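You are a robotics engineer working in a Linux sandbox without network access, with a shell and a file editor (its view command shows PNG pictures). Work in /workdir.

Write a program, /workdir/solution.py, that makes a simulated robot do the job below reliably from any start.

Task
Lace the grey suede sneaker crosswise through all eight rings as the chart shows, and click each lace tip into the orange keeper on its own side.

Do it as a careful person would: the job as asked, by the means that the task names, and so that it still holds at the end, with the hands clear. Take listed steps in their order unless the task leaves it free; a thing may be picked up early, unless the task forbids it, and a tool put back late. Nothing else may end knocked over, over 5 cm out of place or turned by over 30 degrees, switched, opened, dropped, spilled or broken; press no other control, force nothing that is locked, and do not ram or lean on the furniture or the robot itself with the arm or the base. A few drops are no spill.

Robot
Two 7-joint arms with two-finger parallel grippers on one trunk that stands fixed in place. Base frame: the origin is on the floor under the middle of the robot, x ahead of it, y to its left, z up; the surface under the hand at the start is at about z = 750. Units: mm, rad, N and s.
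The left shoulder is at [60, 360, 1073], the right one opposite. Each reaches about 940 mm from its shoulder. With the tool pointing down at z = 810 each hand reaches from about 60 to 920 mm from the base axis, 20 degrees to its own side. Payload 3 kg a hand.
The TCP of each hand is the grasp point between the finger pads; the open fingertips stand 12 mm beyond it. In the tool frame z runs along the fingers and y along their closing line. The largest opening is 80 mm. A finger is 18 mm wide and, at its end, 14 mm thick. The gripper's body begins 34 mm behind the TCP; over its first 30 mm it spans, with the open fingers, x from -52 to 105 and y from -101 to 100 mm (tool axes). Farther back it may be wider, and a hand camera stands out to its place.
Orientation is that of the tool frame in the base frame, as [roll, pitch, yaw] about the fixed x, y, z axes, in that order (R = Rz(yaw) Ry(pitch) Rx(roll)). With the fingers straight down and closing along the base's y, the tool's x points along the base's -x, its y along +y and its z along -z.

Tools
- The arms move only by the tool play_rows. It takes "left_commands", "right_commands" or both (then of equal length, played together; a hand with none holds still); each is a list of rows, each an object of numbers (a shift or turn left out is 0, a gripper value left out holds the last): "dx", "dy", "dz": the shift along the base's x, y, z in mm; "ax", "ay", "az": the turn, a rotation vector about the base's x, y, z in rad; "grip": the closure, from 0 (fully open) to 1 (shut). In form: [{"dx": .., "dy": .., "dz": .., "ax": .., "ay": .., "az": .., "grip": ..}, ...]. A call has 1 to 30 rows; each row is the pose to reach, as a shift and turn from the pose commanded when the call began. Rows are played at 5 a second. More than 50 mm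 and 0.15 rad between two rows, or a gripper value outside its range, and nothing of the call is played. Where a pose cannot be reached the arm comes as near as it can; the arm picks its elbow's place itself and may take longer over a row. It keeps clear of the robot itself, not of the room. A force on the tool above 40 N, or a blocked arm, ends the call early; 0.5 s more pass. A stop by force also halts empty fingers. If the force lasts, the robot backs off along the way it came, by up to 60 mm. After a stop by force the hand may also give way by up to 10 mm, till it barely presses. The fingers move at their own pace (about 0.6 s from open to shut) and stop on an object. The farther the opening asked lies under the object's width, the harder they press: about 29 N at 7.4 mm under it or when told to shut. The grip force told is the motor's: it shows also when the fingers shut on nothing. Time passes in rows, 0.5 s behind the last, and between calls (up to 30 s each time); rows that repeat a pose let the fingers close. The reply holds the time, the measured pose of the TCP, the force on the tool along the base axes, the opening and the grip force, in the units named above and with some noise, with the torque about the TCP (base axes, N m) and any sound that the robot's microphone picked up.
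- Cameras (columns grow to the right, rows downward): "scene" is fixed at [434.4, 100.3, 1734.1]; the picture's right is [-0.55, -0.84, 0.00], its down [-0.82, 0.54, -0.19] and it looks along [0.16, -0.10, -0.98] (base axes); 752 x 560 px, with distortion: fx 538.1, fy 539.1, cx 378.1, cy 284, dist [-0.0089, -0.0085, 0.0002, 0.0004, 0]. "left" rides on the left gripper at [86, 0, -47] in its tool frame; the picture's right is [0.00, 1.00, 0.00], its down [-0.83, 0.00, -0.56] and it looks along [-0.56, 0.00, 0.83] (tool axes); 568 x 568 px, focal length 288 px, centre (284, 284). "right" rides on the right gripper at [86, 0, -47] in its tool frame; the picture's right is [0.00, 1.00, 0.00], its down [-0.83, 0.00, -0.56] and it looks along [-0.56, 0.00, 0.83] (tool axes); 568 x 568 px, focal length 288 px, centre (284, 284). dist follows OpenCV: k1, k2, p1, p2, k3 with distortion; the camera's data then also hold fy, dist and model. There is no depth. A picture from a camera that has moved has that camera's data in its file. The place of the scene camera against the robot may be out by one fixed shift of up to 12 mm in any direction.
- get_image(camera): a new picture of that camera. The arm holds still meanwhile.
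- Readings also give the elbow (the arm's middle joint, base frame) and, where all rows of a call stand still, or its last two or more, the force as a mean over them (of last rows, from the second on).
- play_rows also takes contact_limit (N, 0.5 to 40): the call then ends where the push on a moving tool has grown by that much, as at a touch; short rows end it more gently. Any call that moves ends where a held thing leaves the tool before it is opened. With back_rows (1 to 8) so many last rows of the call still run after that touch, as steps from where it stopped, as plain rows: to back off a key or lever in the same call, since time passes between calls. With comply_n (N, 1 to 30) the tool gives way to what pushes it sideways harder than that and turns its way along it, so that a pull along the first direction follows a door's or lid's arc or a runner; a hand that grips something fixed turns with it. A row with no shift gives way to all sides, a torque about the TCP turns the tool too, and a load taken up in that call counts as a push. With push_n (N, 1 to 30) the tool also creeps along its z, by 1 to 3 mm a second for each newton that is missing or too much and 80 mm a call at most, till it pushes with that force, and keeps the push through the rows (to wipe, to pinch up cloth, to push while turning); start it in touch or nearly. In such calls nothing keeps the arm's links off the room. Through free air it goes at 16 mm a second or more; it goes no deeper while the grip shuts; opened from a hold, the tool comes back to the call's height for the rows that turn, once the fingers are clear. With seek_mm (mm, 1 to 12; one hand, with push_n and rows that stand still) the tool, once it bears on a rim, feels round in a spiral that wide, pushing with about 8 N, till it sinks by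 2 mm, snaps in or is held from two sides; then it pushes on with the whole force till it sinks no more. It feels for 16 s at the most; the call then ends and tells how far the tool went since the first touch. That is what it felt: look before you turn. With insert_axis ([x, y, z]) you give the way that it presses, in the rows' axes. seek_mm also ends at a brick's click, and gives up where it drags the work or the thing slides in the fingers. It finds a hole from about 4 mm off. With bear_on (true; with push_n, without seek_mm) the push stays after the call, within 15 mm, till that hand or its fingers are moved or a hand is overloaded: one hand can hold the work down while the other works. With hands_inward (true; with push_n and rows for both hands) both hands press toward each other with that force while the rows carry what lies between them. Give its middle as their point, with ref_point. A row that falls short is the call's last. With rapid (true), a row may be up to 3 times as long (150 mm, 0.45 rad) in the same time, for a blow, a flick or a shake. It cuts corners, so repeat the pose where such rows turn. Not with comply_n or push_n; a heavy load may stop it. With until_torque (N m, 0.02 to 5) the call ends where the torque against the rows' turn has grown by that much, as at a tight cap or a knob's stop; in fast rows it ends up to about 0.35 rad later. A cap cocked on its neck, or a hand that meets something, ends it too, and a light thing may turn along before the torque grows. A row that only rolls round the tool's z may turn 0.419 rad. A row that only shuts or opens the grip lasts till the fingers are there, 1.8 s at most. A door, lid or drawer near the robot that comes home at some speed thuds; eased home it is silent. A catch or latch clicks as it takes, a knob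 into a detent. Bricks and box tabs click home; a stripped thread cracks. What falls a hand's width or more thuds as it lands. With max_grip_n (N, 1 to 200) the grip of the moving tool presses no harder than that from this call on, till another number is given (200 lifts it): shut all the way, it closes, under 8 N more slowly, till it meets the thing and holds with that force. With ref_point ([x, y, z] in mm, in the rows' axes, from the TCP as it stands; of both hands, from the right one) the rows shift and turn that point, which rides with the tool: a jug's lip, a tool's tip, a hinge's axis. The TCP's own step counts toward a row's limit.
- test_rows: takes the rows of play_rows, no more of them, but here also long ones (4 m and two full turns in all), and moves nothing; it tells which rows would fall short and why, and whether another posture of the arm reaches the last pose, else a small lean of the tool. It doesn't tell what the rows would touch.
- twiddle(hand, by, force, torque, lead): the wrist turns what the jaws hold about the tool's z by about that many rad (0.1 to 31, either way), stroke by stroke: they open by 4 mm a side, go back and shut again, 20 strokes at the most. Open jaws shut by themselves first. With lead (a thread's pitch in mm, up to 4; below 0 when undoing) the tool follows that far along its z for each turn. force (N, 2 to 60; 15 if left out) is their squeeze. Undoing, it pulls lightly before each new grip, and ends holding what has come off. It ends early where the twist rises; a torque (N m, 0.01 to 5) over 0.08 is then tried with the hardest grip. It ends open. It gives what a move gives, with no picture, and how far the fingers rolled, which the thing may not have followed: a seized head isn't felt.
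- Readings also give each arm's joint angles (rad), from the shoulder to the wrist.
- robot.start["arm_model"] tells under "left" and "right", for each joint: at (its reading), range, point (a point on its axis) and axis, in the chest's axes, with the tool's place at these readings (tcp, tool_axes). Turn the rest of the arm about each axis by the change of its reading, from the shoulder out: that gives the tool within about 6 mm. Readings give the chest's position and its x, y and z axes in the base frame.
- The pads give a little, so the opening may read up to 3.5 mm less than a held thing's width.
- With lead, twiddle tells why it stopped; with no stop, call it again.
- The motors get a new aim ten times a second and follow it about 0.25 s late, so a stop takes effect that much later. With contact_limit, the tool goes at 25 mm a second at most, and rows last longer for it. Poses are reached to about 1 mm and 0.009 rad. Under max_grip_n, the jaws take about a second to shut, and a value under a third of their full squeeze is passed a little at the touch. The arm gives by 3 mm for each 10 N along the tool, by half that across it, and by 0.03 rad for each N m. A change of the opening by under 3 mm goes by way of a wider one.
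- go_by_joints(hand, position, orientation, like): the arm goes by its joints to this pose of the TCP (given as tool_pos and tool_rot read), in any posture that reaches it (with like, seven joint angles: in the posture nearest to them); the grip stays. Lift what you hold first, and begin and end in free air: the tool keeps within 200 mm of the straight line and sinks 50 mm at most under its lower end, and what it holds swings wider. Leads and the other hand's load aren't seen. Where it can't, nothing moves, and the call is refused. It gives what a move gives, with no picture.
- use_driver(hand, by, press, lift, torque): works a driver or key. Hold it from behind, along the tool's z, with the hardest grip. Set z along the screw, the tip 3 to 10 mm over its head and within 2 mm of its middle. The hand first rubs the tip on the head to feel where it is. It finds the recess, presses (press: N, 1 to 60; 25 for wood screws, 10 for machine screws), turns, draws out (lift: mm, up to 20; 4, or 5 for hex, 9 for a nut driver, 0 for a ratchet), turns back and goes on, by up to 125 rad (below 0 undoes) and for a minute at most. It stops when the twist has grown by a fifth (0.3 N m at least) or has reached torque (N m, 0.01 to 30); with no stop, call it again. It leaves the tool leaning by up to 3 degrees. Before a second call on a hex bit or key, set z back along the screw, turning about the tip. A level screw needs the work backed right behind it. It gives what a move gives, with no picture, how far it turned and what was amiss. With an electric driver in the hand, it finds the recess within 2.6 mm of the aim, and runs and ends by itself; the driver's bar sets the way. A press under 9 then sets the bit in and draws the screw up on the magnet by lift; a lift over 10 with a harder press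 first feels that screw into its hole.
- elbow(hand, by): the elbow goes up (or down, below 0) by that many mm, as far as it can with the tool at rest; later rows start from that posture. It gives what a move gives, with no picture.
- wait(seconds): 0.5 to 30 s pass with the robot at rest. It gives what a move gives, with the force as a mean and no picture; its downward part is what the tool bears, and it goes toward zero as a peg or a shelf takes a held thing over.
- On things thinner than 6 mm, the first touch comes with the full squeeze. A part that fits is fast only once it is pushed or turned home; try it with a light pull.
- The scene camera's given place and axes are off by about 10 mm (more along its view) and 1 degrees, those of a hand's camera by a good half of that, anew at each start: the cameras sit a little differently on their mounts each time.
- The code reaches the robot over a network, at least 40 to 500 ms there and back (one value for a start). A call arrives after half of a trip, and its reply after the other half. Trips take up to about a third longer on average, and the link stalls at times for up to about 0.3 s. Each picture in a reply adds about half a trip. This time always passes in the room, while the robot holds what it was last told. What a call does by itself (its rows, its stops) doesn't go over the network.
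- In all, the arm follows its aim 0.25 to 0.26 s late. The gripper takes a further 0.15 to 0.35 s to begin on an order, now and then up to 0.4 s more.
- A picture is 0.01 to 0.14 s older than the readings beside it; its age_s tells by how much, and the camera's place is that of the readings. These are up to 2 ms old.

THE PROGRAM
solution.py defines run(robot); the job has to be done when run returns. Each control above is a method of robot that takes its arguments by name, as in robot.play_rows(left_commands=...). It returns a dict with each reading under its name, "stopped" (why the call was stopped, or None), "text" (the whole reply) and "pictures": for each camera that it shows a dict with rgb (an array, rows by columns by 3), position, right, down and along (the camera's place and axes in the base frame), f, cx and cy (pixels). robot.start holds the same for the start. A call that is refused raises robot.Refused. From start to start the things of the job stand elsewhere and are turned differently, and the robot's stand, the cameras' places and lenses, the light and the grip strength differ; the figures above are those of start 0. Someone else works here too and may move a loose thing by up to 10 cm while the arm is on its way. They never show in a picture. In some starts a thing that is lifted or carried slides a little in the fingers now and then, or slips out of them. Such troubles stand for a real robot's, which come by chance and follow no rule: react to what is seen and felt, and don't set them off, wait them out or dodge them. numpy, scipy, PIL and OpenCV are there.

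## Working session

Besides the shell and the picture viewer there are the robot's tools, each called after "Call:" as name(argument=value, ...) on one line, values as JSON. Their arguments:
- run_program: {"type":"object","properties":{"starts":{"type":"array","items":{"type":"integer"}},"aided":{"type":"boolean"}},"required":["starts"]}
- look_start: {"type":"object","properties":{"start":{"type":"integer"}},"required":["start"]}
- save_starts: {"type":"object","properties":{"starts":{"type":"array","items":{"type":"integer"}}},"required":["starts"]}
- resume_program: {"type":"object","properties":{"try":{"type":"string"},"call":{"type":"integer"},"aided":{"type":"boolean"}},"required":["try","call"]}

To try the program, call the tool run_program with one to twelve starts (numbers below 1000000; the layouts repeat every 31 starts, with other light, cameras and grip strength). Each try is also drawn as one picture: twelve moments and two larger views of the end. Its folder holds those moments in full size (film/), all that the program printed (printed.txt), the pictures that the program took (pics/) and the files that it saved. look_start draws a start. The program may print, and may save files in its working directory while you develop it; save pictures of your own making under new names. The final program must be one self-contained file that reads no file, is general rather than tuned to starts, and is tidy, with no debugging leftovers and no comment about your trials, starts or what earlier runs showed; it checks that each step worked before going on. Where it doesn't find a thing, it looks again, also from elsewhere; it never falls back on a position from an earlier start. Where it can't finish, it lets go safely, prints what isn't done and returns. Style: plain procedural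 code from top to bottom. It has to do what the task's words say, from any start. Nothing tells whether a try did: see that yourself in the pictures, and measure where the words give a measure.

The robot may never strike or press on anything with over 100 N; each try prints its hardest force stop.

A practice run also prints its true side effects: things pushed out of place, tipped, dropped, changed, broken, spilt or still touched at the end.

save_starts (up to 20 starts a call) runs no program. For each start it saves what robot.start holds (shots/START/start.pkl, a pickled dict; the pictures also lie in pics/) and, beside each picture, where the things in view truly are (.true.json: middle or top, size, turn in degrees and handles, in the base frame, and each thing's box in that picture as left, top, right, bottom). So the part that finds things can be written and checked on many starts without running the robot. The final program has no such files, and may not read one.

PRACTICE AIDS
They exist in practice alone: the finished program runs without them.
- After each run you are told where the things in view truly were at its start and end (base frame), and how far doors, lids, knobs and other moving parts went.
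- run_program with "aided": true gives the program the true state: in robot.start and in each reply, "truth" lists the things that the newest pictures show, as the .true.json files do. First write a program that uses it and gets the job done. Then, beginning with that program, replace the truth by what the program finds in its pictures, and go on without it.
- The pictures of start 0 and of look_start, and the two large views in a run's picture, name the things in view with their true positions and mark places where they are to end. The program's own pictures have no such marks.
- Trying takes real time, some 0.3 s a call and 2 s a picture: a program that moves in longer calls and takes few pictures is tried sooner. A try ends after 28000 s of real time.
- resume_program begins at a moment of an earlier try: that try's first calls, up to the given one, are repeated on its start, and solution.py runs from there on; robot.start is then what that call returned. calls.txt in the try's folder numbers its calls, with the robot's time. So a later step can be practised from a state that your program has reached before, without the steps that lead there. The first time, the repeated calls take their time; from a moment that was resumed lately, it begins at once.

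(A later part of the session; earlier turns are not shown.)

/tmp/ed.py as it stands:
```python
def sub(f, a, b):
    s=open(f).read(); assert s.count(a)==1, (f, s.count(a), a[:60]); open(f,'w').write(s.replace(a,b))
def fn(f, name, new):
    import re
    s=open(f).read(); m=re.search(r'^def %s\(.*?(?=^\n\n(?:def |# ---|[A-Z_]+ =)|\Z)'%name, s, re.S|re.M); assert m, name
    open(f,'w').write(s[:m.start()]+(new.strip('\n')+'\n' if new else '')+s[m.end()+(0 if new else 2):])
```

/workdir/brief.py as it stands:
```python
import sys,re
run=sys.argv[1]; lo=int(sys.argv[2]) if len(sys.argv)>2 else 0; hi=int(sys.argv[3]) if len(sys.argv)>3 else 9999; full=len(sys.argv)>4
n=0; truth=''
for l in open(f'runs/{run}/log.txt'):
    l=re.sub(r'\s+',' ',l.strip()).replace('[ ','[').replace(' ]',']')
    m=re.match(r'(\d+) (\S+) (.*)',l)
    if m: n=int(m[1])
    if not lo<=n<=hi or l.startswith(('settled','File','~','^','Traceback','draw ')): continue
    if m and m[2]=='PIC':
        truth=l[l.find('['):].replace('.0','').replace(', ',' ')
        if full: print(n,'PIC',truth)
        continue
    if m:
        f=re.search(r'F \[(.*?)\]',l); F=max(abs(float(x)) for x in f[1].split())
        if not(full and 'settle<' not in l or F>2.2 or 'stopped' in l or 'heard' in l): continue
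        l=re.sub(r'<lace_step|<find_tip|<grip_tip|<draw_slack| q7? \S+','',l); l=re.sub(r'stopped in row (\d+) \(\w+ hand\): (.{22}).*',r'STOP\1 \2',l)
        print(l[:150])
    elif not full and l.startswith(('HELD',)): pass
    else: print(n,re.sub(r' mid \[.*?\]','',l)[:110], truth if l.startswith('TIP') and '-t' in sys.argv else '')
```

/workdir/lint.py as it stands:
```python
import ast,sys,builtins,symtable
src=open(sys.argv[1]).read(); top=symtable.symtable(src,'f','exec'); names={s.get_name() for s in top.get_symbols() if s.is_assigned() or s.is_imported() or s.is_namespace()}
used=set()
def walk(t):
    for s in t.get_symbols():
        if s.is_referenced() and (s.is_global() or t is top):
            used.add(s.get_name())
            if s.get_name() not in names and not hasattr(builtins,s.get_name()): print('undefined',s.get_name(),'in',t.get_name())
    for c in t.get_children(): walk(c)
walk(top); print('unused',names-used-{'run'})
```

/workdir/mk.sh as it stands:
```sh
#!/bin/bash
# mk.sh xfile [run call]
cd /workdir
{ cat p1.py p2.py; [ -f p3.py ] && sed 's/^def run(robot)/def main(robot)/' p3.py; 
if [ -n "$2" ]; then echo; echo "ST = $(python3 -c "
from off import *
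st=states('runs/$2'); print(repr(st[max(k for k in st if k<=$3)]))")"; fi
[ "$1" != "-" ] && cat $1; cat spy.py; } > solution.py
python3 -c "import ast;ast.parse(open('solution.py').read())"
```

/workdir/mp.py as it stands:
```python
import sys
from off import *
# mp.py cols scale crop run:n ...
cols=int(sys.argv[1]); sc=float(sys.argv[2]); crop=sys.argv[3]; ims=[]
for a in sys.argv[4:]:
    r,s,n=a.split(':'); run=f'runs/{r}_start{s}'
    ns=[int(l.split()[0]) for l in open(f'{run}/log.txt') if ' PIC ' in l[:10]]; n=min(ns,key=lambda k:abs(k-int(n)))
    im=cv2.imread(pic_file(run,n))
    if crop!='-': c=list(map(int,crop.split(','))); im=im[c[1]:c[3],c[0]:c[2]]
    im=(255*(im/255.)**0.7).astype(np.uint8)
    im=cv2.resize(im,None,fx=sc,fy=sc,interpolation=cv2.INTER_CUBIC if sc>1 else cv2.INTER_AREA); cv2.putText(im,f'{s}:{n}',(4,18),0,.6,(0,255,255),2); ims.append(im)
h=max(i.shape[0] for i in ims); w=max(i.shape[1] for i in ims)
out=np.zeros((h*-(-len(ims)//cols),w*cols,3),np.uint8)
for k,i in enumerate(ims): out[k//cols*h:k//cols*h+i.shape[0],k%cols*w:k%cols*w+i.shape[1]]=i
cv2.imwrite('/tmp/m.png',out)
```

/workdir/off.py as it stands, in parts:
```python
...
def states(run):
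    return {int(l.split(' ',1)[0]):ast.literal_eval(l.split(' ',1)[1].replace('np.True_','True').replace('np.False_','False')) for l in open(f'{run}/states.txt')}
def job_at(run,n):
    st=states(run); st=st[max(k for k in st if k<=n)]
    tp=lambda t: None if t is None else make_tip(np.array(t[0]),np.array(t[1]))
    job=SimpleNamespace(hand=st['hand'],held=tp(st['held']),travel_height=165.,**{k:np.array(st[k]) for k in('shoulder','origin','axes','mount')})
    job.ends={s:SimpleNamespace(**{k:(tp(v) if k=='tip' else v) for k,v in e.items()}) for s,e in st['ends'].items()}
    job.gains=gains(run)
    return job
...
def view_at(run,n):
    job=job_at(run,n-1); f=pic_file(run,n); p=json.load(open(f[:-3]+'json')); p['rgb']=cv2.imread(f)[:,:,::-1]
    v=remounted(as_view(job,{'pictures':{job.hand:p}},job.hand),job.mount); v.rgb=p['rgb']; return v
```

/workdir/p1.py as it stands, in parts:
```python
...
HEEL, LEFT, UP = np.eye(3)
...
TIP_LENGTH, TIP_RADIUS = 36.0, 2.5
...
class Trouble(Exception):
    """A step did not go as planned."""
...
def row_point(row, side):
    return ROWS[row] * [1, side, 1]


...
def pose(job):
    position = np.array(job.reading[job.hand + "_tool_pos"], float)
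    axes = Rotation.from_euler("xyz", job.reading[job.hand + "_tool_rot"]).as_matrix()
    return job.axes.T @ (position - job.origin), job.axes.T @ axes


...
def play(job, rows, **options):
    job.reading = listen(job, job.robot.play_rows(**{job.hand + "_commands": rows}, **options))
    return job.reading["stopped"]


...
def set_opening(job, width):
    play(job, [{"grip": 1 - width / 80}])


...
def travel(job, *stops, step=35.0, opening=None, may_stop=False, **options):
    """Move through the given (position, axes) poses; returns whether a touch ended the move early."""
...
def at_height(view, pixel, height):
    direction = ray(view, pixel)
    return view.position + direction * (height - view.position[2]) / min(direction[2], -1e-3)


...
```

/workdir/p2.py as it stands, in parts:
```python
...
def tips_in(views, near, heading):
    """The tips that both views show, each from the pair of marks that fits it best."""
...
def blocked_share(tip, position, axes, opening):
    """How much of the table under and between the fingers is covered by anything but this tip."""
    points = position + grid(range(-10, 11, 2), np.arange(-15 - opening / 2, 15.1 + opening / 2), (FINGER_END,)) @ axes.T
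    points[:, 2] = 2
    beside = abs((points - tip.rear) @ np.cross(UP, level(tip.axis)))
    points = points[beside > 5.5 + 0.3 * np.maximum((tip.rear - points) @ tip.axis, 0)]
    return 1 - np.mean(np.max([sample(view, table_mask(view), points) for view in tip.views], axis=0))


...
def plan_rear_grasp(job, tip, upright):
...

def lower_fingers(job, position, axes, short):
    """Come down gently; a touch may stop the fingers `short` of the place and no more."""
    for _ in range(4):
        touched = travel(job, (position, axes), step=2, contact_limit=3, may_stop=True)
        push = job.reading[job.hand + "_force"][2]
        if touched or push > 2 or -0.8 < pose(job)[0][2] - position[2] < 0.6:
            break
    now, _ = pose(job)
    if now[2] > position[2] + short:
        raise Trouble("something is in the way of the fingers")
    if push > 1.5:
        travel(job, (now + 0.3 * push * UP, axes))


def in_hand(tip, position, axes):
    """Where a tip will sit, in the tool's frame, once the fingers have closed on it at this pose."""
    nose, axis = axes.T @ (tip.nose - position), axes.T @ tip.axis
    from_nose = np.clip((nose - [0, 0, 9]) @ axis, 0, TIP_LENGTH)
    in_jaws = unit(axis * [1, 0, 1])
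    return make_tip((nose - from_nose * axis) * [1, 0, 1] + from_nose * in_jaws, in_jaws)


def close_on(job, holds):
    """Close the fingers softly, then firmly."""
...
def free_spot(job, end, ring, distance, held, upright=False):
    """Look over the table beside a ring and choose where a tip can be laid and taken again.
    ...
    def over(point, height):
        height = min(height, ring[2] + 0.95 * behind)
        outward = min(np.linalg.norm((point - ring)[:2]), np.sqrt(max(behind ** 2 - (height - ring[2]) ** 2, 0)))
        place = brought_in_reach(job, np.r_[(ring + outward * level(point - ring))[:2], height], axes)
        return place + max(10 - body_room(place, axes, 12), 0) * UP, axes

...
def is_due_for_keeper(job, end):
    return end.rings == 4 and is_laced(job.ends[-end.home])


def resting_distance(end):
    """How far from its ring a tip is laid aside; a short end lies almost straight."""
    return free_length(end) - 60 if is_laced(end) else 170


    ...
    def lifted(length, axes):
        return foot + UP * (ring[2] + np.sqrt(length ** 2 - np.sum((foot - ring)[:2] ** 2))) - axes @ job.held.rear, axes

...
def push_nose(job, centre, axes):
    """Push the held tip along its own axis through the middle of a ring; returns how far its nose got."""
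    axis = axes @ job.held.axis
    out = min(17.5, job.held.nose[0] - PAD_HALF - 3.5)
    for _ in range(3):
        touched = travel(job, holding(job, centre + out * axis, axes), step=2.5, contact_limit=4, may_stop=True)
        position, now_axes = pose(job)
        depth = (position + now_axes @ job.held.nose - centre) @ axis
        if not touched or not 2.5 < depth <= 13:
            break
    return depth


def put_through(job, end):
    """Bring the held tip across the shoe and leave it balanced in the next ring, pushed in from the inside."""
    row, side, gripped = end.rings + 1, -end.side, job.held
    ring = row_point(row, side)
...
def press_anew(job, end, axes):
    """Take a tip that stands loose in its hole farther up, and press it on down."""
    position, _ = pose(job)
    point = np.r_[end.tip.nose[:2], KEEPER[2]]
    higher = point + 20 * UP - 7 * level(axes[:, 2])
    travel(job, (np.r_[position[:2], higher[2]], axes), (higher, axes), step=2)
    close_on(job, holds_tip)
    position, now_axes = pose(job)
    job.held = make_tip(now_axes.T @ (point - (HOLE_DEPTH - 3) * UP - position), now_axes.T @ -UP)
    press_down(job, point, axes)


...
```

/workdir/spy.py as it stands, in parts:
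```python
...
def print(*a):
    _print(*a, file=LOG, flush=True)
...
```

View /tmp/m.png

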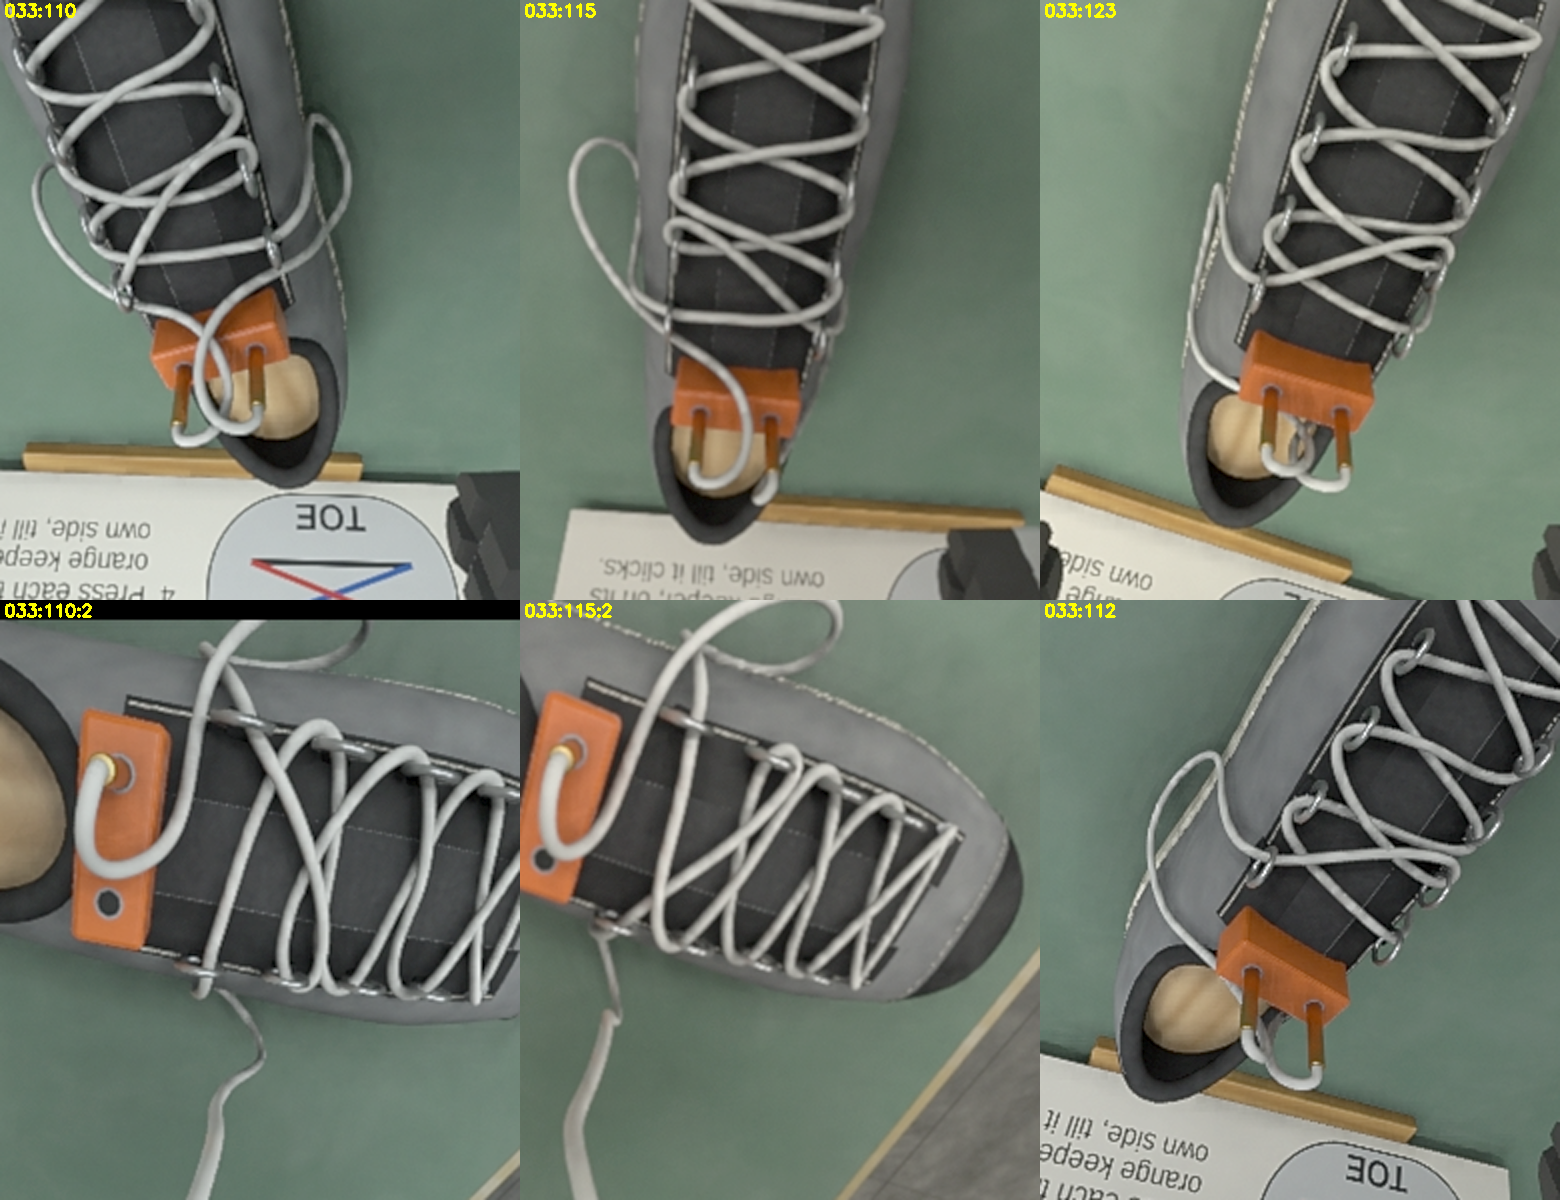

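```bash
cd /workdir && python3 brief.py 033_start101 78 88 f | cut -c1-150; grep -E "^83 " runs/033_start101/log.txt | cut -c100-600; python3 brief.py 033_start112 136 146 f | cut -c1-150; grep -E "^142 " runs/033_start112/log.txt | cut -c100-600; python3 brief.py 032_start75 351 361 f | cut -c1-150
```

```text
78 PIC [([-103 -192 3] 90) ([-138 -135 3] 90)]
78 TIP 1 rings 1 nose [-103.7 -211. 2.6] axis [-2. -100. 0.] len 35.1 
79 t122 pinch p [-103.2 -179.1 25.] az -91 F [0.3 -0.2 -0.6] w 22.4 g 0.1
81 t126 lower_fingers<pinch p [-101.6 -179. 13.7] az -91 F [0.3 -0.2 1.] w 22.4 g 0.1
82 t127 set_opening<pinch p [-101.9 -178.4 14.] az -91 F [0.9 0. 1.] w 11.4 g 0.1
83 t128 lower_fingers<pinch p [-102.9 -177.9 12.5] az -91 F [0.1 -0.1 0.2] w 11.4 g 0.1 STOP3 the force on the tool 
84 t130 close_on<pinch p [-102.8 -178. 12.5] az -91 F [-0.6 0. 0.8] w 4.7 g 8.1
85 t132 close_on<pinch p [-102.8 -178. 12.5] az -91 F [-0.6 -0.1 -0.3] w 4.1 g 28.3
85 HELD [33.1 0. 9.8] [100. 0. -1.] 
86 t138 draw_slack p [-101.1 -174. 158.9] az -91 F [-0.5 -0.5 -0.3] w 4.1 g 28.4
87 t145 draw_slack p [-97.4 -150.8 308.2] az -91 F [0.3 0.5 -0.3] w 4.1 g 27.8
88 t152 draw_slack p [-90.2 -126.2 454.5] az -91 F [0.6 -0.8 -1.] w 4.1 g 28.1
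1 q -0.1,0.4,0.2,-0.3 stopped in row 3 (right hand): the force on the tool passed its limit at 40 N (the readings are from after the stop); the commanded pose is now the measured one ['stopped in row 3 (right hand): the force on the tool passed its limit at 40 N (the readings are from after the stop); the commanded pose is now the measured one']
137 t241 lower_fingers<pinch p [-74.6 126.8 13.6] az 93 F [-0.1 -0.3 -0.1] w 22.4 g 0.1
138 t242 set_opening<pinch p [-74.7 126.8 13.6] az 93 F [-0.5 0.9 0.5] w 11.5 g 0.0
139 t243 lower_fingers<pinch p [-75.6 127.9 12.5] az 93 F [0.2 -0.7 0.7] w 11.5 g 0.1
140 t244 lower_fingers<pinch p [-75.5 127.9 12.3] az 93 F [0.2 -0.4 2.1] w 11.4 g 0.1
141 t245 lower_fingers<pinch p [-75.9 127.7 12.3] az 93 F [2.4 1.5 2.8] w 11.3 g 0.0
142 t246 close_on<pinch p [-76.3 127.5 12.5] az 93 F [-1.2 -0.7 0.9] w 9.0 g 0.0 STOP1 the force on the tool 
143 t248 close_on<pinch p [-76.1 127.5 12.5] az 93 F [0.4 0.3 0.4] w 3.8 g 41.0
143 HELD [32.5 0. 10.] [100. -0. 0.] 
144 t255 draw_slack p [-76.5 127.6 159.9] az 93 F [0.1 1.3 -1.1] w 3.8 g 41.4
145 t261 draw_slack p [-77.1 123.7 309.5] az 94 F [-0.9 -0.3 -0.9] w 3.8 g 41.3
146 t268 draw_slack p [-78.4 120.6 456.] az 96 F [0.2 0. 0.5] w 3.8 g 41.1
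.0,-0.2,-2.5 stopped in row 1 (left hand): the force on the tool passed its limit at 40 N (the readings are from after the stop); the commanded pose is now the measured one ['stopped in row 1 (left hand): the force on the tool passed its limit at 40 N (the readings are from after the stop); the commanded pose is now the measured one']
351 t668 pinch p [-63.1 141.2 24.8] az 102 F [0.3 0.6 -0.3] w 22.1 g 0.2
353 t671 lower_fingers<pinch p [-63.2 142.5 13.7] az 102 F [-0.3 -0.4 -0.7] w 22.1 g 0.1
354 t672 set_opening<pinch p [-63.2 142.5 13.7] az 102 F [-0.5 0.4 -0.4] w 11.0 g 0.1
355 t673 lower_fingers<pinch p [-63.7 141.7 12.4] az 102 F [-1. -1.3 1.9] w 10.9 g 0.1
356 t674 lower_fingers<pinch p [-63.7 141.8 12.5] az 102 F [0.1 -0.2 2.3] w 10.9 g 0.0
357 t675 lower_fingers<pinch p [-63.8 141.8 12.4] az 102 F [0.1 -1.2 2.3] w 10.9 g 0.1
358 t676 pinch p [-64.1 141.7 12.4] az 102 F [-0.1 0.4 0.7] w 7.9 g 0.0 STOP1 the force on the tool 
359 t678 pinch p [-64. 141.6 12.4] az 102 F [0.5 0.1 0.1] w 4.3 g 24.6
359 HELD [33.1 0. 9.8] [100. -0. -0.] 
360 t684 draw_slack p [-63.9 140.6 159.3] az 102 F [0.1 0.5 -0.3] w 4.3 g 24.8
361 t691 draw_slack p [-63.9 132.4 308.3] az 102 F [0.1 0.4 -0.2] w 4.3 g 24.6
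```

```bash
cd /workdir && python3 brief.py 033_start109 183 215 f | cut -c1-150; python3 mp.py 3 0.9 - 033:109:186 033:109:205 033:109:264
```

```text
183 t371 tips_near p [0. -122.3 100.7] az -78 F [0. 0. 0.] w 14.1 g 0.1
184 PIC [([-30 -152 3] 90) ([-138 -134 3] 90)]
185 t373 tips_near p [-4.6 -124.8 99.4] az -82 F [0.1 0.3 -1.3] w 14.1 g 0.0
186 PIC [([-30 -152 3] 90) ([-138 -134 3] 90)]
187 t375 tips_near p [-65. -132.9 99.8] az -82 F [0.1 0.6 0.2] w 14.1 g 0.0
188 PIC [([-30 -152 3] 90) ([-138 -134 3] 90)]
188 TIP 1 rings 3 nose [-23.1 -169. 2.6] axis [47. -88. -0.] len 34.9 
189 t378 pinch p [-38.2 -139.2 26.3] az -72 F [0.4 0.5 0.5] w 25.8 g 0.0
190 t380 lower_fingers<pinch p [-39.2 -140.4 15.5] az -72 F [0.3 0.3 1.5] w 25.8 g 0.1 STOP8 the force on the tool 
191 t382 set_opening<pinch p [-39.3 -140.5 15.6] az -72 F [-0.6 -0.5 0.6] w 10.7 g 0.0
192 t383 lower_fingers<pinch p [-39.2 -140.5 15.4] az -72 F [-0.1 0.2 0.5] w 10.7 g 0.1 STOP3 the force on the tool 
192 Trying again: something is in the way of the fingers. 
193 t385 let_go p [-39.2 -140.5 15.4] az -72 F [-0.4 -0.6 0.3] w 10.7 g 0.1
194 t387 set_opening<let_go p [-39.2 -140.5 15.6] az -72 F [-0.3 -0.2 -0.3] w 13.9 g 0.1
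195 t389 let_go p [-39.2 -140. 44.3] az -72 F [0.1 -0.3 0.] w 13.9 g 0.1
196 t393 view_keeper<measure_shoe p [26.8 2.4 218.1] az -174 F [0.4 -0.6 -0.3] w 80.0 g 0.2
197 PIC [([-34 -153 3] 90) ([-133 -135 3] 90)]
197 shoe [0. 0. 0.] 0.3 
198 t396 set_opening<tips_near p [26.5 2.6 218.3] az -173 F [0. 0.4 0.] w 29.8 g 0.0
199 t400 tips_near p [-5.9 -123.2 100.2] az -82 F [-0.6 -0.1 0.3] w 29.8 g 0.0
200 PIC [([-34 -153 3] 90) ([-133 -135 3] 90)]
201 t402 tips_near p [-64.2 -133.1 100.2] az -82 F [0. -0.2 -0.1] w 29.8 g 0.1
202 PIC [([-34 -153 3] 90) ([-133 -135 3] 90)]
203 t404 tips_near p [-70. -135.8 100.] az -78 F [0.1 -0.2 -0.1] w 29.8 g 0.0
204 PIC [([-34 -153 3] 90) ([-133 -135 3] 90)]
205 t407 tips_near p [-11.6 -123.4 99.6] az -78 F [-0.4 0.2 -0.7] w 29.8 g 0.1
206 PIC [([-34 -153 3] 90) ([-133 -135 3] 90)]
206 TIP 1 rings 3 nose [-28.3 -170.7 2.7] axis [38. -93. 1.] len 35.1 
207 t410 free_spot<shift_tip<<genexpr> p [-74.1 -172.8 242.6] az -100 F [0.2 0. 0.] w 29.8 g 0.1
208 PIC [([-34 -153 3] 90) ([-133 -135 3] 90)]
209 t416 pinch p [-29.8 -169.5 27.4] az 112 F [-0.5 -0.8 -1.] w 11.8 g 0.0
211 t420 lower_fingers<pinch p [-28.5 -170. 15.7] az 112 F [0. 0. -0.2] w 11.8 g 0.1 STOP8 the force on the tool 
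211 Trying again: something is in the way of the fingers. 
212 t422 let_go p [-28.5 -170. 15.7] az 112 F [0.3 -0.4 0.9] w 11.8 g 0.1
213 t423 set_opening<let_go p [-28.5 -170. 15.7] az 112 F [-0.7 -0.4 0.9] w 16.8 g 0.1
214 t425 let_go p [-28.8 -170.4 45.3] az 112 F [-0.3 -0.2 -1.1] w 13.5 g 0.1
215 t429 view_keeper<measure_shoe p [25.3 4. 217.9] az -174 F [-0.5 -0.1 -0.1] w 79.9 g 0.2
```

View /tmp/m.png

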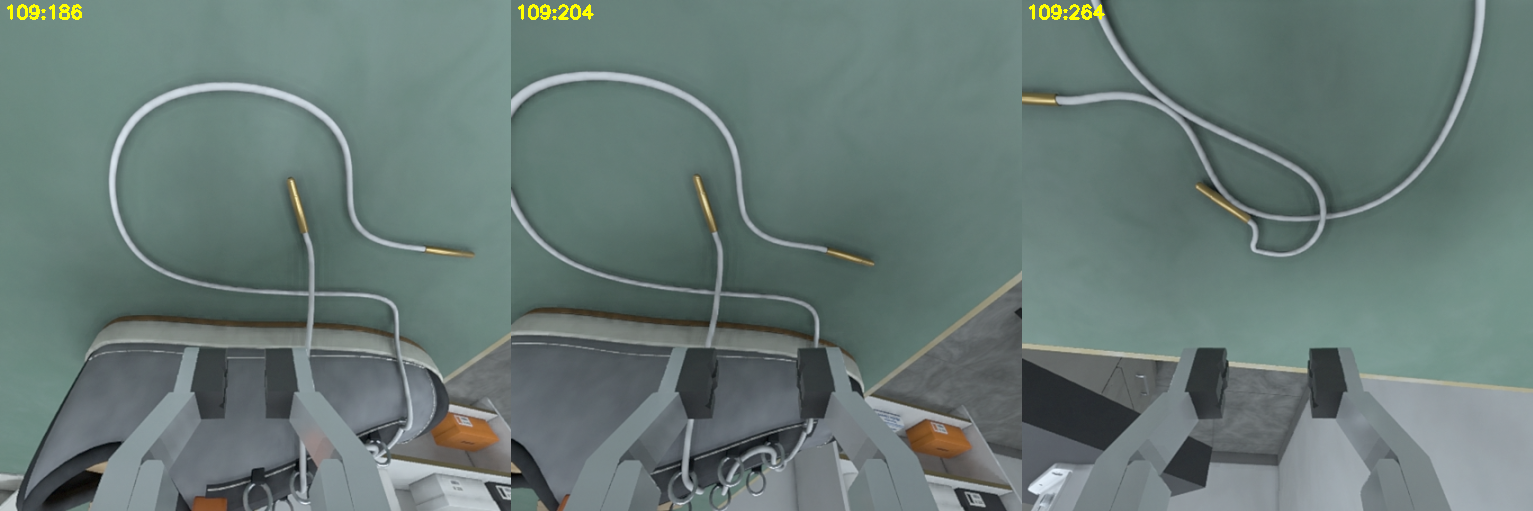

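```bash
cd /workdir && cat > /tmp/touch.py <<'EOF'
import sys,re,glob,ast
sys.path.insert(0,'/workdir')
from off import *
for run in sorted(glob.glob('runs/%s_*'%sys.argv[1])):
    st=states(run); z=st[max(st)]['origin'][2]; out=[]; prev=None
    for l in open(run+'/log.txt'):
        m=re.match(r'(\d+) t\d+ (\S+) p \[(.*?)\] az (\S+) F \[(.*?)\] w (\S+)',l)
        if not m: continue
        p=np.array(m[3].split(),float)
        if prev and m[2].startswith(('close_on<pinch','let_go')) and prev[2].startswith('lower_fingers') and p[2]<20:
            q=np.array(prev[3].split(),float); out.append('%.1f%s'%(q[2],'!' if 'stopped' in prev.string else '+' if float(prev[5].split()[2])>2 else ''))
        prev=m
    print(run[9:],'z0 %.1f'%z,st[max(st)]['hand'][0],' '.join(out))
EOF
python3 /tmp/touch.py 033; python3 /tmp/touch.py 032
```

```text
start101 z0 749.9 r 12.3! 12.5! 12.4! 12.5! 12.4! 12.5! 12.4! 12.3! 12.5! 13.8! 15.4! 14.0!
start105 z0 750.1 l 12.4! 12.1! 12.3 12.6! 12.3! 12.5! 12.2! 12.2! 12.2! 13.7 13.7
start107 z0 749.9 l 12.5! 12.5! 12.4! 12.4! 12.4! 12.2! 12.4! 12.3+ 12.5! 14.2! 14.0+
start109 z0 749.9 l 12.3! 12.5! 12.5 15.4! 15.7! 12.3! 15.6! 12.3! 12.5 12.5 12.4! 12.4! 12.5! 12.6! 12.5! 14.0! 15.1 14.0+
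start110 z0 750.0 l 12.4! 12.5! 12.2! 12.4! 12.3! 12.4! 12.2+ 12.5! 12.3! 13.9 14.1! 15.2! 14.9 14.0!
start112 z0 750.0 l 12.5! 12.4! 12.3+ 12.4! 12.6! 12.4! 12.3! 12.4! 12.3! 13.9! 13.9!
start114 z0 750.0 l 12.3! 12.3! 12.4 12.5! 12.3+ 12.2! 12.4+ 12.3! 12.4! 14.0! 12.3! 15.8! 12.3! 13.9+
start115 z0 750.1 l 12.1 12.3! 12.2! 12.5! 12.4 12.2! 12.0 12.3 12.1! 13.9! 14.0!
start121 z0 750.1 l 12.2 12.3! 12.4 12.5! 12.3! 12.3! 12.1+ 12.4! 12.2 13.8! 13.8
start123 z0 749.9 l 12.7! 12.4! 12.1 12.2! 12.4! 12.2! 12.6! 12.7! 12.4! 13.9 12.8! 14.0! 14.1
start94 z0 750.0 l 12.2! 12.4! 12.3 12.1! 12.2 12.0+ 12.3! 12.3 12.5 14.0! 13.9
start96 z0 750.1 l 12.3! 12.4! 12.2! 12.2 12.1! 12.3! 12.2+ 12.1! 12.2 13.7! 13.7!
start62 z0 750.1 l 
start67 z0 750.1 l 
start68 z0 749.9 l 
start69 z0 750.0 r 
start71 z0 750.0 l 
start75 z0 750.1 r 
start81 z0 749.9 l 
start86 z0 749.9 l 
start87 z0 750.1 r 
start88 z0 750.0 l 
start89 z0 749.9 l 
start91 z0 750.1 l 
```

```bash
cd /workdir && python3 brief.py 033_start110 512 522 f | cut -c1-140; python3 brief.py 033_start123 520 532 f | cut -c1-140; python3 ev.py 032_start69 | grep -o '[0-9]*:B4.*' | cut -c1-500
```

```text
512 PIC [([-68 310 3] 90) ([-181 -134 6] 90)]
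512 TIP -1 rings 4 nose [-198.7 -140.6 4.3] axis [-93. -36. 1.] len 35.3 
513 t1045 pinch p [-167.9 -129.8 29.1] az 21 F [1.1 0.3 0.2] w 22.0 g 0.2
515 t1048 lower_fingers<pinch p [-175.5 -130.9 14.6] az 21 F [-0.2 0.4 0.2] w 22.0 g 0.0
516 t1049 set_opening<pinch p [-175.6 -130.7 14.7] az 21 F [0.1 -0.4 -1.] w 10.8 g 0.1
517 t1051 lower_fingers<pinch p [-172.7 -130.8 13.9] az 21 F [0.2 0. 2.4] w 10.8 g 0.0
518 t1052 lower_fingers<pinch p [-172.8 -130.8 13.9] az 21 F [-0.5 0.8 0.4] w 10.8 g 0.1
519 t1054 close_on<pinch p [-172. -131.6 16.1] az 21 F [0.7 -0.2 4.4] w 4.1 g 9.7
520 t1055 close_on<pinch p [-172. -131.6 16.] az 21 F [0.2 -0.2 5.4] w 3.4 g 45.1
520 HELD [-25.3 -0. 17.1] [-98. -0. 19.] 
521 t1056 draw_slack p [-173.7 -130.6 18.9] az 21 F [-0.9 -1. 3.6] w 0.2 g 34.5 STOP3 the held thing left th
521 Trying again: the tip slipped out of the fingers. 
522 t1058 let_go p [-173.5 -130.5 19.] az 21 F [0.5 -0.4 0.2] w 0.2 g 34.3
520 PIC [([-203 285 3] 90) ([-63 -216 3] 90)]
520 TIP -1 rings 4 nose [-64.8 -235.9 2.5] axis [-9. -100. -0.] len 35.3 
521 t1049 pinch p [-61.6 -205.7 27.5] az 85 F [0. -0.6 0.] w 21.7 g 0.1
522 t1051 lower_fingers<pinch p [-63.3 -208.6 14.7] az 85 F [0.4 0.4 -0.2] w 21.7 g 0.1
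523 t1052 set_opening<pinch p [-63.2 -209. 15.] az 85 F [0.9 -0.7 0.1] w 10.6 g 0.0
524 t1054 lower_fingers<pinch p [-61.9 -208.7 13.9] az 85 F [-0.9 -0.8 2.4] w 10.7 g 0.4
525 t1055 lower_fingers<pinch p [-61.8 -208.6 13.9] az 85 F [-0.4 0.3 0.1] w 10.6 g 0.0
526 t1057 close_on<pinch p [-62.1 -208.1 15.7] az 85 F [-0.1 1.4 4.] w 4.5 g 9.1
527 t1058 close_on<pinch p [-62.2 -208.1 15.7] az 85 F [-0.8 0.6 3.2] w 3.8 g 32.4
527 HELD [-24.5 0. 18.8] [-98. 0. 21.] 
528 t1064 draw_slack p [-62.1 -201.5 162.] az 85 F [0.6 -0.2 -1.3] w 3.8 g 32.1
529 t1071 draw_slack p [-63.6 -155.4 307.1] az 85 F [1. -0.7 1.2] w 3.9 g 31.7
530 t1076 draw_slack p [-61.8 -128.5 397.9] az 85 F [0. 0.5 -0.4] w 3.9 g 31.8
531 t1079 draw_slack p [-62.2 -127.7 412.9] az 85 F [-0.6 0.5 0.] w 0.1 g 24.7 STOP10 the force on the tool 
531 Trying again: the tip slipped out of the fingers. 
532 t1080 let_go p [-62.1 -127.7 412.7] az 85 F [-0.3 -0.1 0.] w 0.1 g 24.9
519:B4(-127,-185) 529:thud **529:the tip slipped out of the fingers.** 546:B4(-148,-115) SHIFT 565:B4(-149,-180) **573:the tip slipped out of the fingers.** 678:B4(1,-266) SHIFT 703:B4(28,-206) 722:snap 731:A4(-105,269) SHIFT 749:A4(-56,231) 765:snap
```

```bash
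cd /workdir && cat > /tmp/rise.py <<'EOF'
import sys,re,glob
import numpy as np
for run in sorted(glob.glob('runs/03[123]_*')):
    L=open(run+'/log.txt').read().split('\n'); rows=[]
    for l in L:
        m=re.match(r'(\d+) t\d+ (\S*) ?p \[(.*?)\] az (\S+) F \[(.*?)\] w (\S+) g (\S+)',l)
        rows.append(m)
    for i,l in enumerate(L):
        if l.strip().startswith('HELD'):
            j=i-1
            while not(rows[j] and rows[j][2].startswith(('lower_fingers','set_opening','settle'))): j-=1
            z0=float(rows[j][3].split()[2]); m=rows[i-1]; z=float(m[3].split()[2]); fz=float(m[5].split()[2])
            if z0>20: continue
            up=l.split('[')[1].strip().startswith('-')
            slip=next((k-i for k in range(i,min(i+22,len(L))) if 'slipped' in L[k] or 'has slid' in L[k]),None)
            if z-z0>0.7 or slip or fz>3: print(run[5:],m[1],'U' if up else 't','z0 %.1f rise %.1f fz %.1f w %s'%(z0,z-z0,fz,m[6]),'SLIP %d'%slip if slip else '')
EOF
python3 /tmp/rise.py; cat runs/03[123]_*/log.txt | grep -c 'HELD \[-2[0-9]'
```

```text
031_start35 251 t z0 12.6 rise 0.0 fz 3.1 w 4.1 
031_start36 85 t z0 11.9 rise 0.1 fz 3.4 w 4.3 
031_start37 284 t z0 12.1 rise 0.2 fz 3.6 w 4.0 
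031_start37 568 t z0 12.0 rise 0.2 fz 3.7 w 3.9 
031_start41 570 U z0 14.0 rise 2.2 fz 4.7 w 3.1 SLIP 2
031_start49 368 t z0 12.6 rise -0.1 fz 3.2 w 4.1 
031_start50 318 t z0 11.7 rise 0.0 fz 3.8 w 4.2 
032_start62 144 t z0 12.1 rise 0.0 fz 4.4 w 4.2 
032_start62 376 t z0 12.2 rise 0.0 fz 0.0 w 3.8 SLIP 14
032_start68 502 U z0 14.0 rise 0.0 fz 4.4 w 4.3 
032_start69 525 U z0 13.9 rise 1.9 fz 5.3 w 3.6 SLIP 5
032_start69 572 U z0 13.9 rise -0.1 fz -0.5 w 2.9 SLIP 2
032_start71 568 U z0 13.9 rise -0.2 fz 3.5 w 4.1 
032_start75 543 U z0 14.0 rise 0.7 fz 3.8 w 4.5 
032_start81 732 U z0 14.2 rise 1.3 fz 3.6 w 3.9 SLIP 10
032_start88 140 t z0 12.4 rise 0.0 fz 3.3 w 3.8 
032_start88 255 t z0 12.4 rise 0.1 fz 3.1 w 4.1 
032_start88 526 U z0 13.8 rise 2.3 fz 3.2 w 3.7 SLIP 2
033_start107 406 t z0 12.3 rise 0.0 fz 3.8 w 4.0 
033_start110 520 U z0 13.9 rise 2.1 fz 5.4 w 3.4 SLIP 2
033_start112 500 U z0 13.9 rise 0.8 fz 2.9 w 4.1 
033_start114 246 t z0 12.3 rise 0.0 fz 3.6 w 4.3 
033_start114 317 t z0 12.4 rise 0.0 fz 4.1 w 4.1 
033_start114 597 U z0 13.9 rise 0.0 fz 3.1 w 4.0 
033_start123 527 U z0 13.9 rise 1.8 fz 3.2 w 3.8 SLIP 5
033_start94 303 t z0 12.0 rise 0.2 fz 3.3 w 4.3 
71
```

```bash
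cd /workdir && cp p1.py old/p1_033.py; cp p2.py old/p2_033.py; cp p3.py old/p3_033.py; cat > /tmp/e3.py <<'EOF'
import sys; sys.path.insert(0,'/tmp')
from ed import *
fn('p2.py','close_on','''
def close_softly(job):
    play(job, [{"grip": 1.0}], max_grip_n=7)


def squeeze(job, holds):
    for force in (200, 25, 200, 25) if holds is holds_tip else (18,):
        play(job, [{"grip": 1.0}] * 2, max_grip_n=force)
        if not holds(job):
            raise Trouble("the fingers did not close on what they came for")
        if job.reading[job.hand + "_gripper_force"] > 16:
            break
''')
sub('p2.py','''    lower_fingers(job, position, axes, short)
    close_on(job, holds)
    end.misses = 0
''','''    for _ in range(3):
        lower_fingers(job, position, axes, short)
        height = pose(job)[0][2]
        close_softly(job)
        if not on_table or holds is holds_lace or pose(job)[0][2] < height + 1.1:
            break
        set_opening(job, 11)
    else:
        raise Trouble("the fingers ride up on the tip")
    squeeze(job, holds)
    end.misses = 0
''')
sub('p2.py','''    close_on(job, holds_tip)
''','''    close_softly(job)
    squeeze(job, holds_tip)
''')
sub('p2.py','np.arange(-15 - opening / 2, 15.1 + opening / 2)','np.arange(-17.5 - opening / 2, 17.6 + opening / 2)')
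EOF
python3 /tmp/e3.py && ./mk.sh - && python3 lint.py solution.py; awk 'length>135' p1.py p2.py p3.py | cut -c1-170
```

```text
unused {'restore', 'pickle'}
    """Look at the keeper from several sides until the frame is seen to sit on the shoe; the rough place has to do if a hole is covered."""
        nose, rear = (at_height(views[1], pixel, max((point[2] + TIP_RADIUS) / 2, TIP_RADIUS)) for pixel, point in zip(marks[1], (nose, rear)))
    bare, table = (2 * ndimage.distance_transform_edt(np.pad(mask, 1))[1:-1, 1:-1] for mask in (bare, ndimage.binary_closing(bare, iterations=4)))
        if not travel(job, (over, axes), (low, axes), (position + 8 * UP - 3 * spot.axis, axes), step=6, contact_limit=3.5, may_stop=True):
    spot = free_spot(job, end, row_point(end.rings, end.side), resting_distance(end), in_hand(end.tip, position, axes), is_due_for_keeper(job, end))
    stops = [over(position, min(position[2], hanging + 40)), (landing, axes), over(away, max(landing[2] - 0.8 * trail, 25)), over(away, 25)]
        held_back = length < full - 30 and travel(job, *stops, lifted(full - max(30, spare), top_axes), step=5, contact_limit=3.5, may_stop=True)
```

```bash
cd /workdir && cat off.py | head -50; cat > /tmp/pl.py <<'EOF'
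import sys,re; sys.path.insert(0,'/workdir')
import off
from off import *
from multiprocessing import Pool
def do(run):
    L=open(run+'/log.txt').read().split('\n'); out=[]; pics=[]
    for i,l in enumerate(L):
        if ' PIC ' in l[:10]: pics.append(int(l.split()[0]))
        m=re.match(r'\s+TIP (\S+) rings (\d) nose \[(.*?)\]',l)
        if m and float(m[3].split()[2])<8:
            n=pics[-1]; job=job_at(run,n); end=job.ends[int(m[1])]
            tips=tips_in([view_at(run,pics[-2]),view_at(run,n)],end.tip.middle,end.tip.axis)
            if not tips: continue
            tip=min(tips,key=lambda t:np.linalg.norm(t.middle-end.tip.middle))
            g=plan_rear_grasp(job,tip,is_due_for_keeper(job,end))
            was='shift' if any('shift_tip' in k or 'views_beside' in k for k in L[i+1:i+3]) else re.search(r' w (\S+)',L[i+1])[1]
            out.append((run[5:],n,m[1],m[2],was,None if g is None else round(g[2],1)))
    return out
if __name__=='__main__':
    R=sum(Pool().map(do,sorted(glob.glob('runs/03[23]_*'))),[]); print(len(R))
    for r in R:
        if r[4]=='shift' or r[5] is None or abs(float(r[4])-r[5])>1.5: print(*r)
EOF
python3 /tmp/pl.py
```

```text
"""offline helpers: load the program and the pictures of a run"""
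import json,glob,ast,sys,cv2,numpy as np
exec(open('/workdir/p1.py').read()+open('/workdir/p2.py').read())
np.set_printoptions(precision=1,suppress=True,linewidth=200)
import functools
@functools.cache
def states(run):
    return {int(l.split(' ',1)[0]):ast.literal_eval(l.split(' ',1)[1].replace('np.True_','True').replace('np.False_','False')) for l in open(f'{run}/states.txt')}
def job_at(run,n):
    st=states(run); st=st[max(k for k in st if k<=n)]
    tp=lambda t: None if t is None else make_tip(np.array(t[0]),np.array(t[1]))
    job=SimpleNamespace(hand=st['hand'],held=tp(st['held']),travel_height=165.,**{k:np.array(st[k]) for k in('shoulder','origin','axes','mount')})
    job.ends={s:SimpleNamespace(**{k:(tp(v) if k=='tip' else v) for k,v in e.items()}) for s,e in st['ends'].items()}
    job.gains=gains(run)
    return job
import functools
@functools.cache
def gains(run):
    return {c:white_balance({'rgb':cv2.imread(f'{run}/pics/000_{c}.png')[:,:,::-1]}) if WB else np.ones(3,np.float32) for c in ('scene','left','right')} if glob.glob(run+'/pics/000_scene.png') else gains('runs/022_'+run.split('_')[1])
WB=True
def pic_file(run,n):
    ns=[int(l.split()[0]) for l in open(f'{run}/log.txt') if ' PIC ' in l[:10]]
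    fs=sorted((f for f in glob.glob(f'{run}/pics/*.png') if not f.split('/')[-1].startswith('000')),key=lambda f:int(f.split('/')[-1].split('_')[0]))
    return fs[ns.index(n)]
def view_at(run,n):
    job=job_at(run,n-1); f=pic_file(run,n); p=json.load(open(f[:-3]+'json')); p['rgb']=cv2.imread(f)[:,:,::-1]
    v=remounted(as_view(job,{'pictures':{job.hand:p}},job.hand),job.mount); v.rgb=p['rgb']; return v
304
032_start62 244 1 4 14.2 22.0
032_start67 244 1 4 14.4 22.0
032_start67 603 -1 4 shift None
032_start68 245 1 4 14.4 22.0
032_start69 247 1 4 14.3 22.0
032_start69 272 -1 0 shift None
032_start69 546 -1 4 shift None
032_start69 678 -1 4 shift None
032_start69 731 1 4 shift None
032_start71 257 1 4 14.4 22.0
032_start75 27 1 0 shift None
032_start75 266 1 4 14.4 22.0
032_start81 244 1 4 14.0 22.0
032_start81 609 -1 4 shift None
032_start81 639 -1 4 shift None
032_start81 671 -1 4 shift None
032_start86 237 1 4 14.2 22.0
032_start86 309 -1 1 shift None
032_start86 435 -1 3 shift None
032_start87 27 1 0 shift None
032_start87 390 1 4 14.3 22.0
032_start87 716 1 4 shift None
032_start87 743 1 4 shift None
032_start87 765 1 4 shift None
032_start88 242 1 4 14.5 22.0
032_start89 252 1 4 13.5 22.0
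032_start89 555 1 4 shift None
032_start91 261 1 4 13.5 22.0
032_start91 478 -1 3 shift None
033_start101 249 1 4 14.4 25.3
033_start101 542 1 4 shift None
033_start105 244 1 4 14.0 22.0
033_start107 248 1 4 14.5 22.0
033_start109 188 1 3 25.8 20.3
033_start109 206 1 3 shift None
033_start109 221 1 3 shift None
033_start109 264 1 3 shift None
033_start109 284 1 3 shift None
033_start109 359 1 4 14.3 22.0
033_start109 386 -1 0 shift None
033_start109 663 1 4 shift None
033_start110 252 1 4 13.5 22.0
033_start110 574 1 4 shift None
033_start110 599 1 4 shift None
033_start112 244 1 4 14.5 22.0
033_start114 234 1 4 14.3 22.0
033_start114 514 1 4 shift None
033_start114 545 1 4 shift None
033_start114 565 1 4 shift None
033_start115 258 1 4 13.6 22.0
033_start121 258 1 4 13.5 22.0
033_start123 257 1 4 14.4 22.0
033_start123 559 -1 4 shift None
033_start94 269 1 4 14.4 22.0
033_start96 247 1 4 13.3 22.0
```

```bash
cd /workdir && cat > /tmp/e4.py <<'EOF'
import sys; sys.path.insert(0,'/tmp')
from ed import *
sub('p2.py','''    """Look at the keeper from several sides until the frame is seen to sit on the shoe; the rough place has to do if a hole is covered."""''',
'''    """Look at the keeper from several sides until the frame is seen to sit on the shoe; only roughly if a hole is covered."""''')
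sub('p2.py','''        nose, rear = (at_height(views[1], pixel, max((point[2] + TIP_RADIUS) / 2, TIP_RADIUS)) for pixel, point in zip(marks[1], (nose, rear)))
''','''        heights = [max((point[2] + TIP_RADIUS) / 2, TIP_RADIUS) for point in (nose, rear)]
        nose, rear = (at_height(views[1], pixel, height) for pixel, height in zip(marks[1], heights))
''')
sub('p2.py','''    bare, table = (2 * ndimage.distance_transform_edt(np.pad(mask, 1))[1:-1, 1:-1] for mask in (bare, ndimage.binary_closing(bare, iterations=4)))
''','''    table = ndimage.binary_closing(bare, iterations=4)
    bare, table = (2 * ndimage.distance_transform_edt(np.pad(mask, 1))[1:-1, 1:-1] for mask in (bare, table))
''')
sub('p2.py','''        if not travel(job, (over, axes), (low, axes), (position + 8 * UP - 3 * spot.axis, axes), step=6, contact_limit=3.5, may_stop=True):
''','''        stops = [(over, axes), (low, axes), (position + 8 * UP - 3 * spot.axis, axes)]
        if not travel(job, *stops, step=6, contact_limit=3.5, may_stop=True):
''')
sub('p2.py','''    spot = free_spot(job, end, row_point(end.rings, end.side), resting_distance(end), in_hand(end.tip, position, axes), is_due_for_keeper(job, end))
''','''    held = in_hand(end.tip, position, axes)
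    spot = free_spot(job, end, row_point(end.rings, end.side), resting_distance(end), held, is_due_for_keeper(job, end))
''')
sub('p2.py','''    stops = [over(position, min(position[2], hanging + 40)), (landing, axes), over(away, max(landing[2] - 0.8 * trail, 25)), over(away, 25)]
''','''    stops = [over(position, min(position[2], hanging + 40)), (landing, axes),
             over(away, max(landing[2] - 0.8 * trail, 25)), over(away, 25)]
''')
sub('p2.py','''        held_back = length < full - 30 and travel(job, *stops, lifted(full - max(30, spare), top_axes), step=5, contact_limit=3.5, may_stop=True)
''','''        stops.append(lifted(full - max(30, spare), top_axes))
        held_back = length < full - 30 and travel(job, *stops, step=5, contact_limit=3.5, may_stop=True)
''')
EOF
python3 /tmp/e4.py && cat p1.py p2.py p3.py > solution.py && python3 lint.py solution.py; python3 -c "
import ast; ast.parse(open('solution.py').read()); import solution; print('ok')"; wc -l solution.py; awk 'length>132' solution.py | wc -l; grep -n "open(\|truth\|pickle" solution.py; cp solution.py old/final_034.py
```

```text
unused set()
ok
1466 solution.py
6
```

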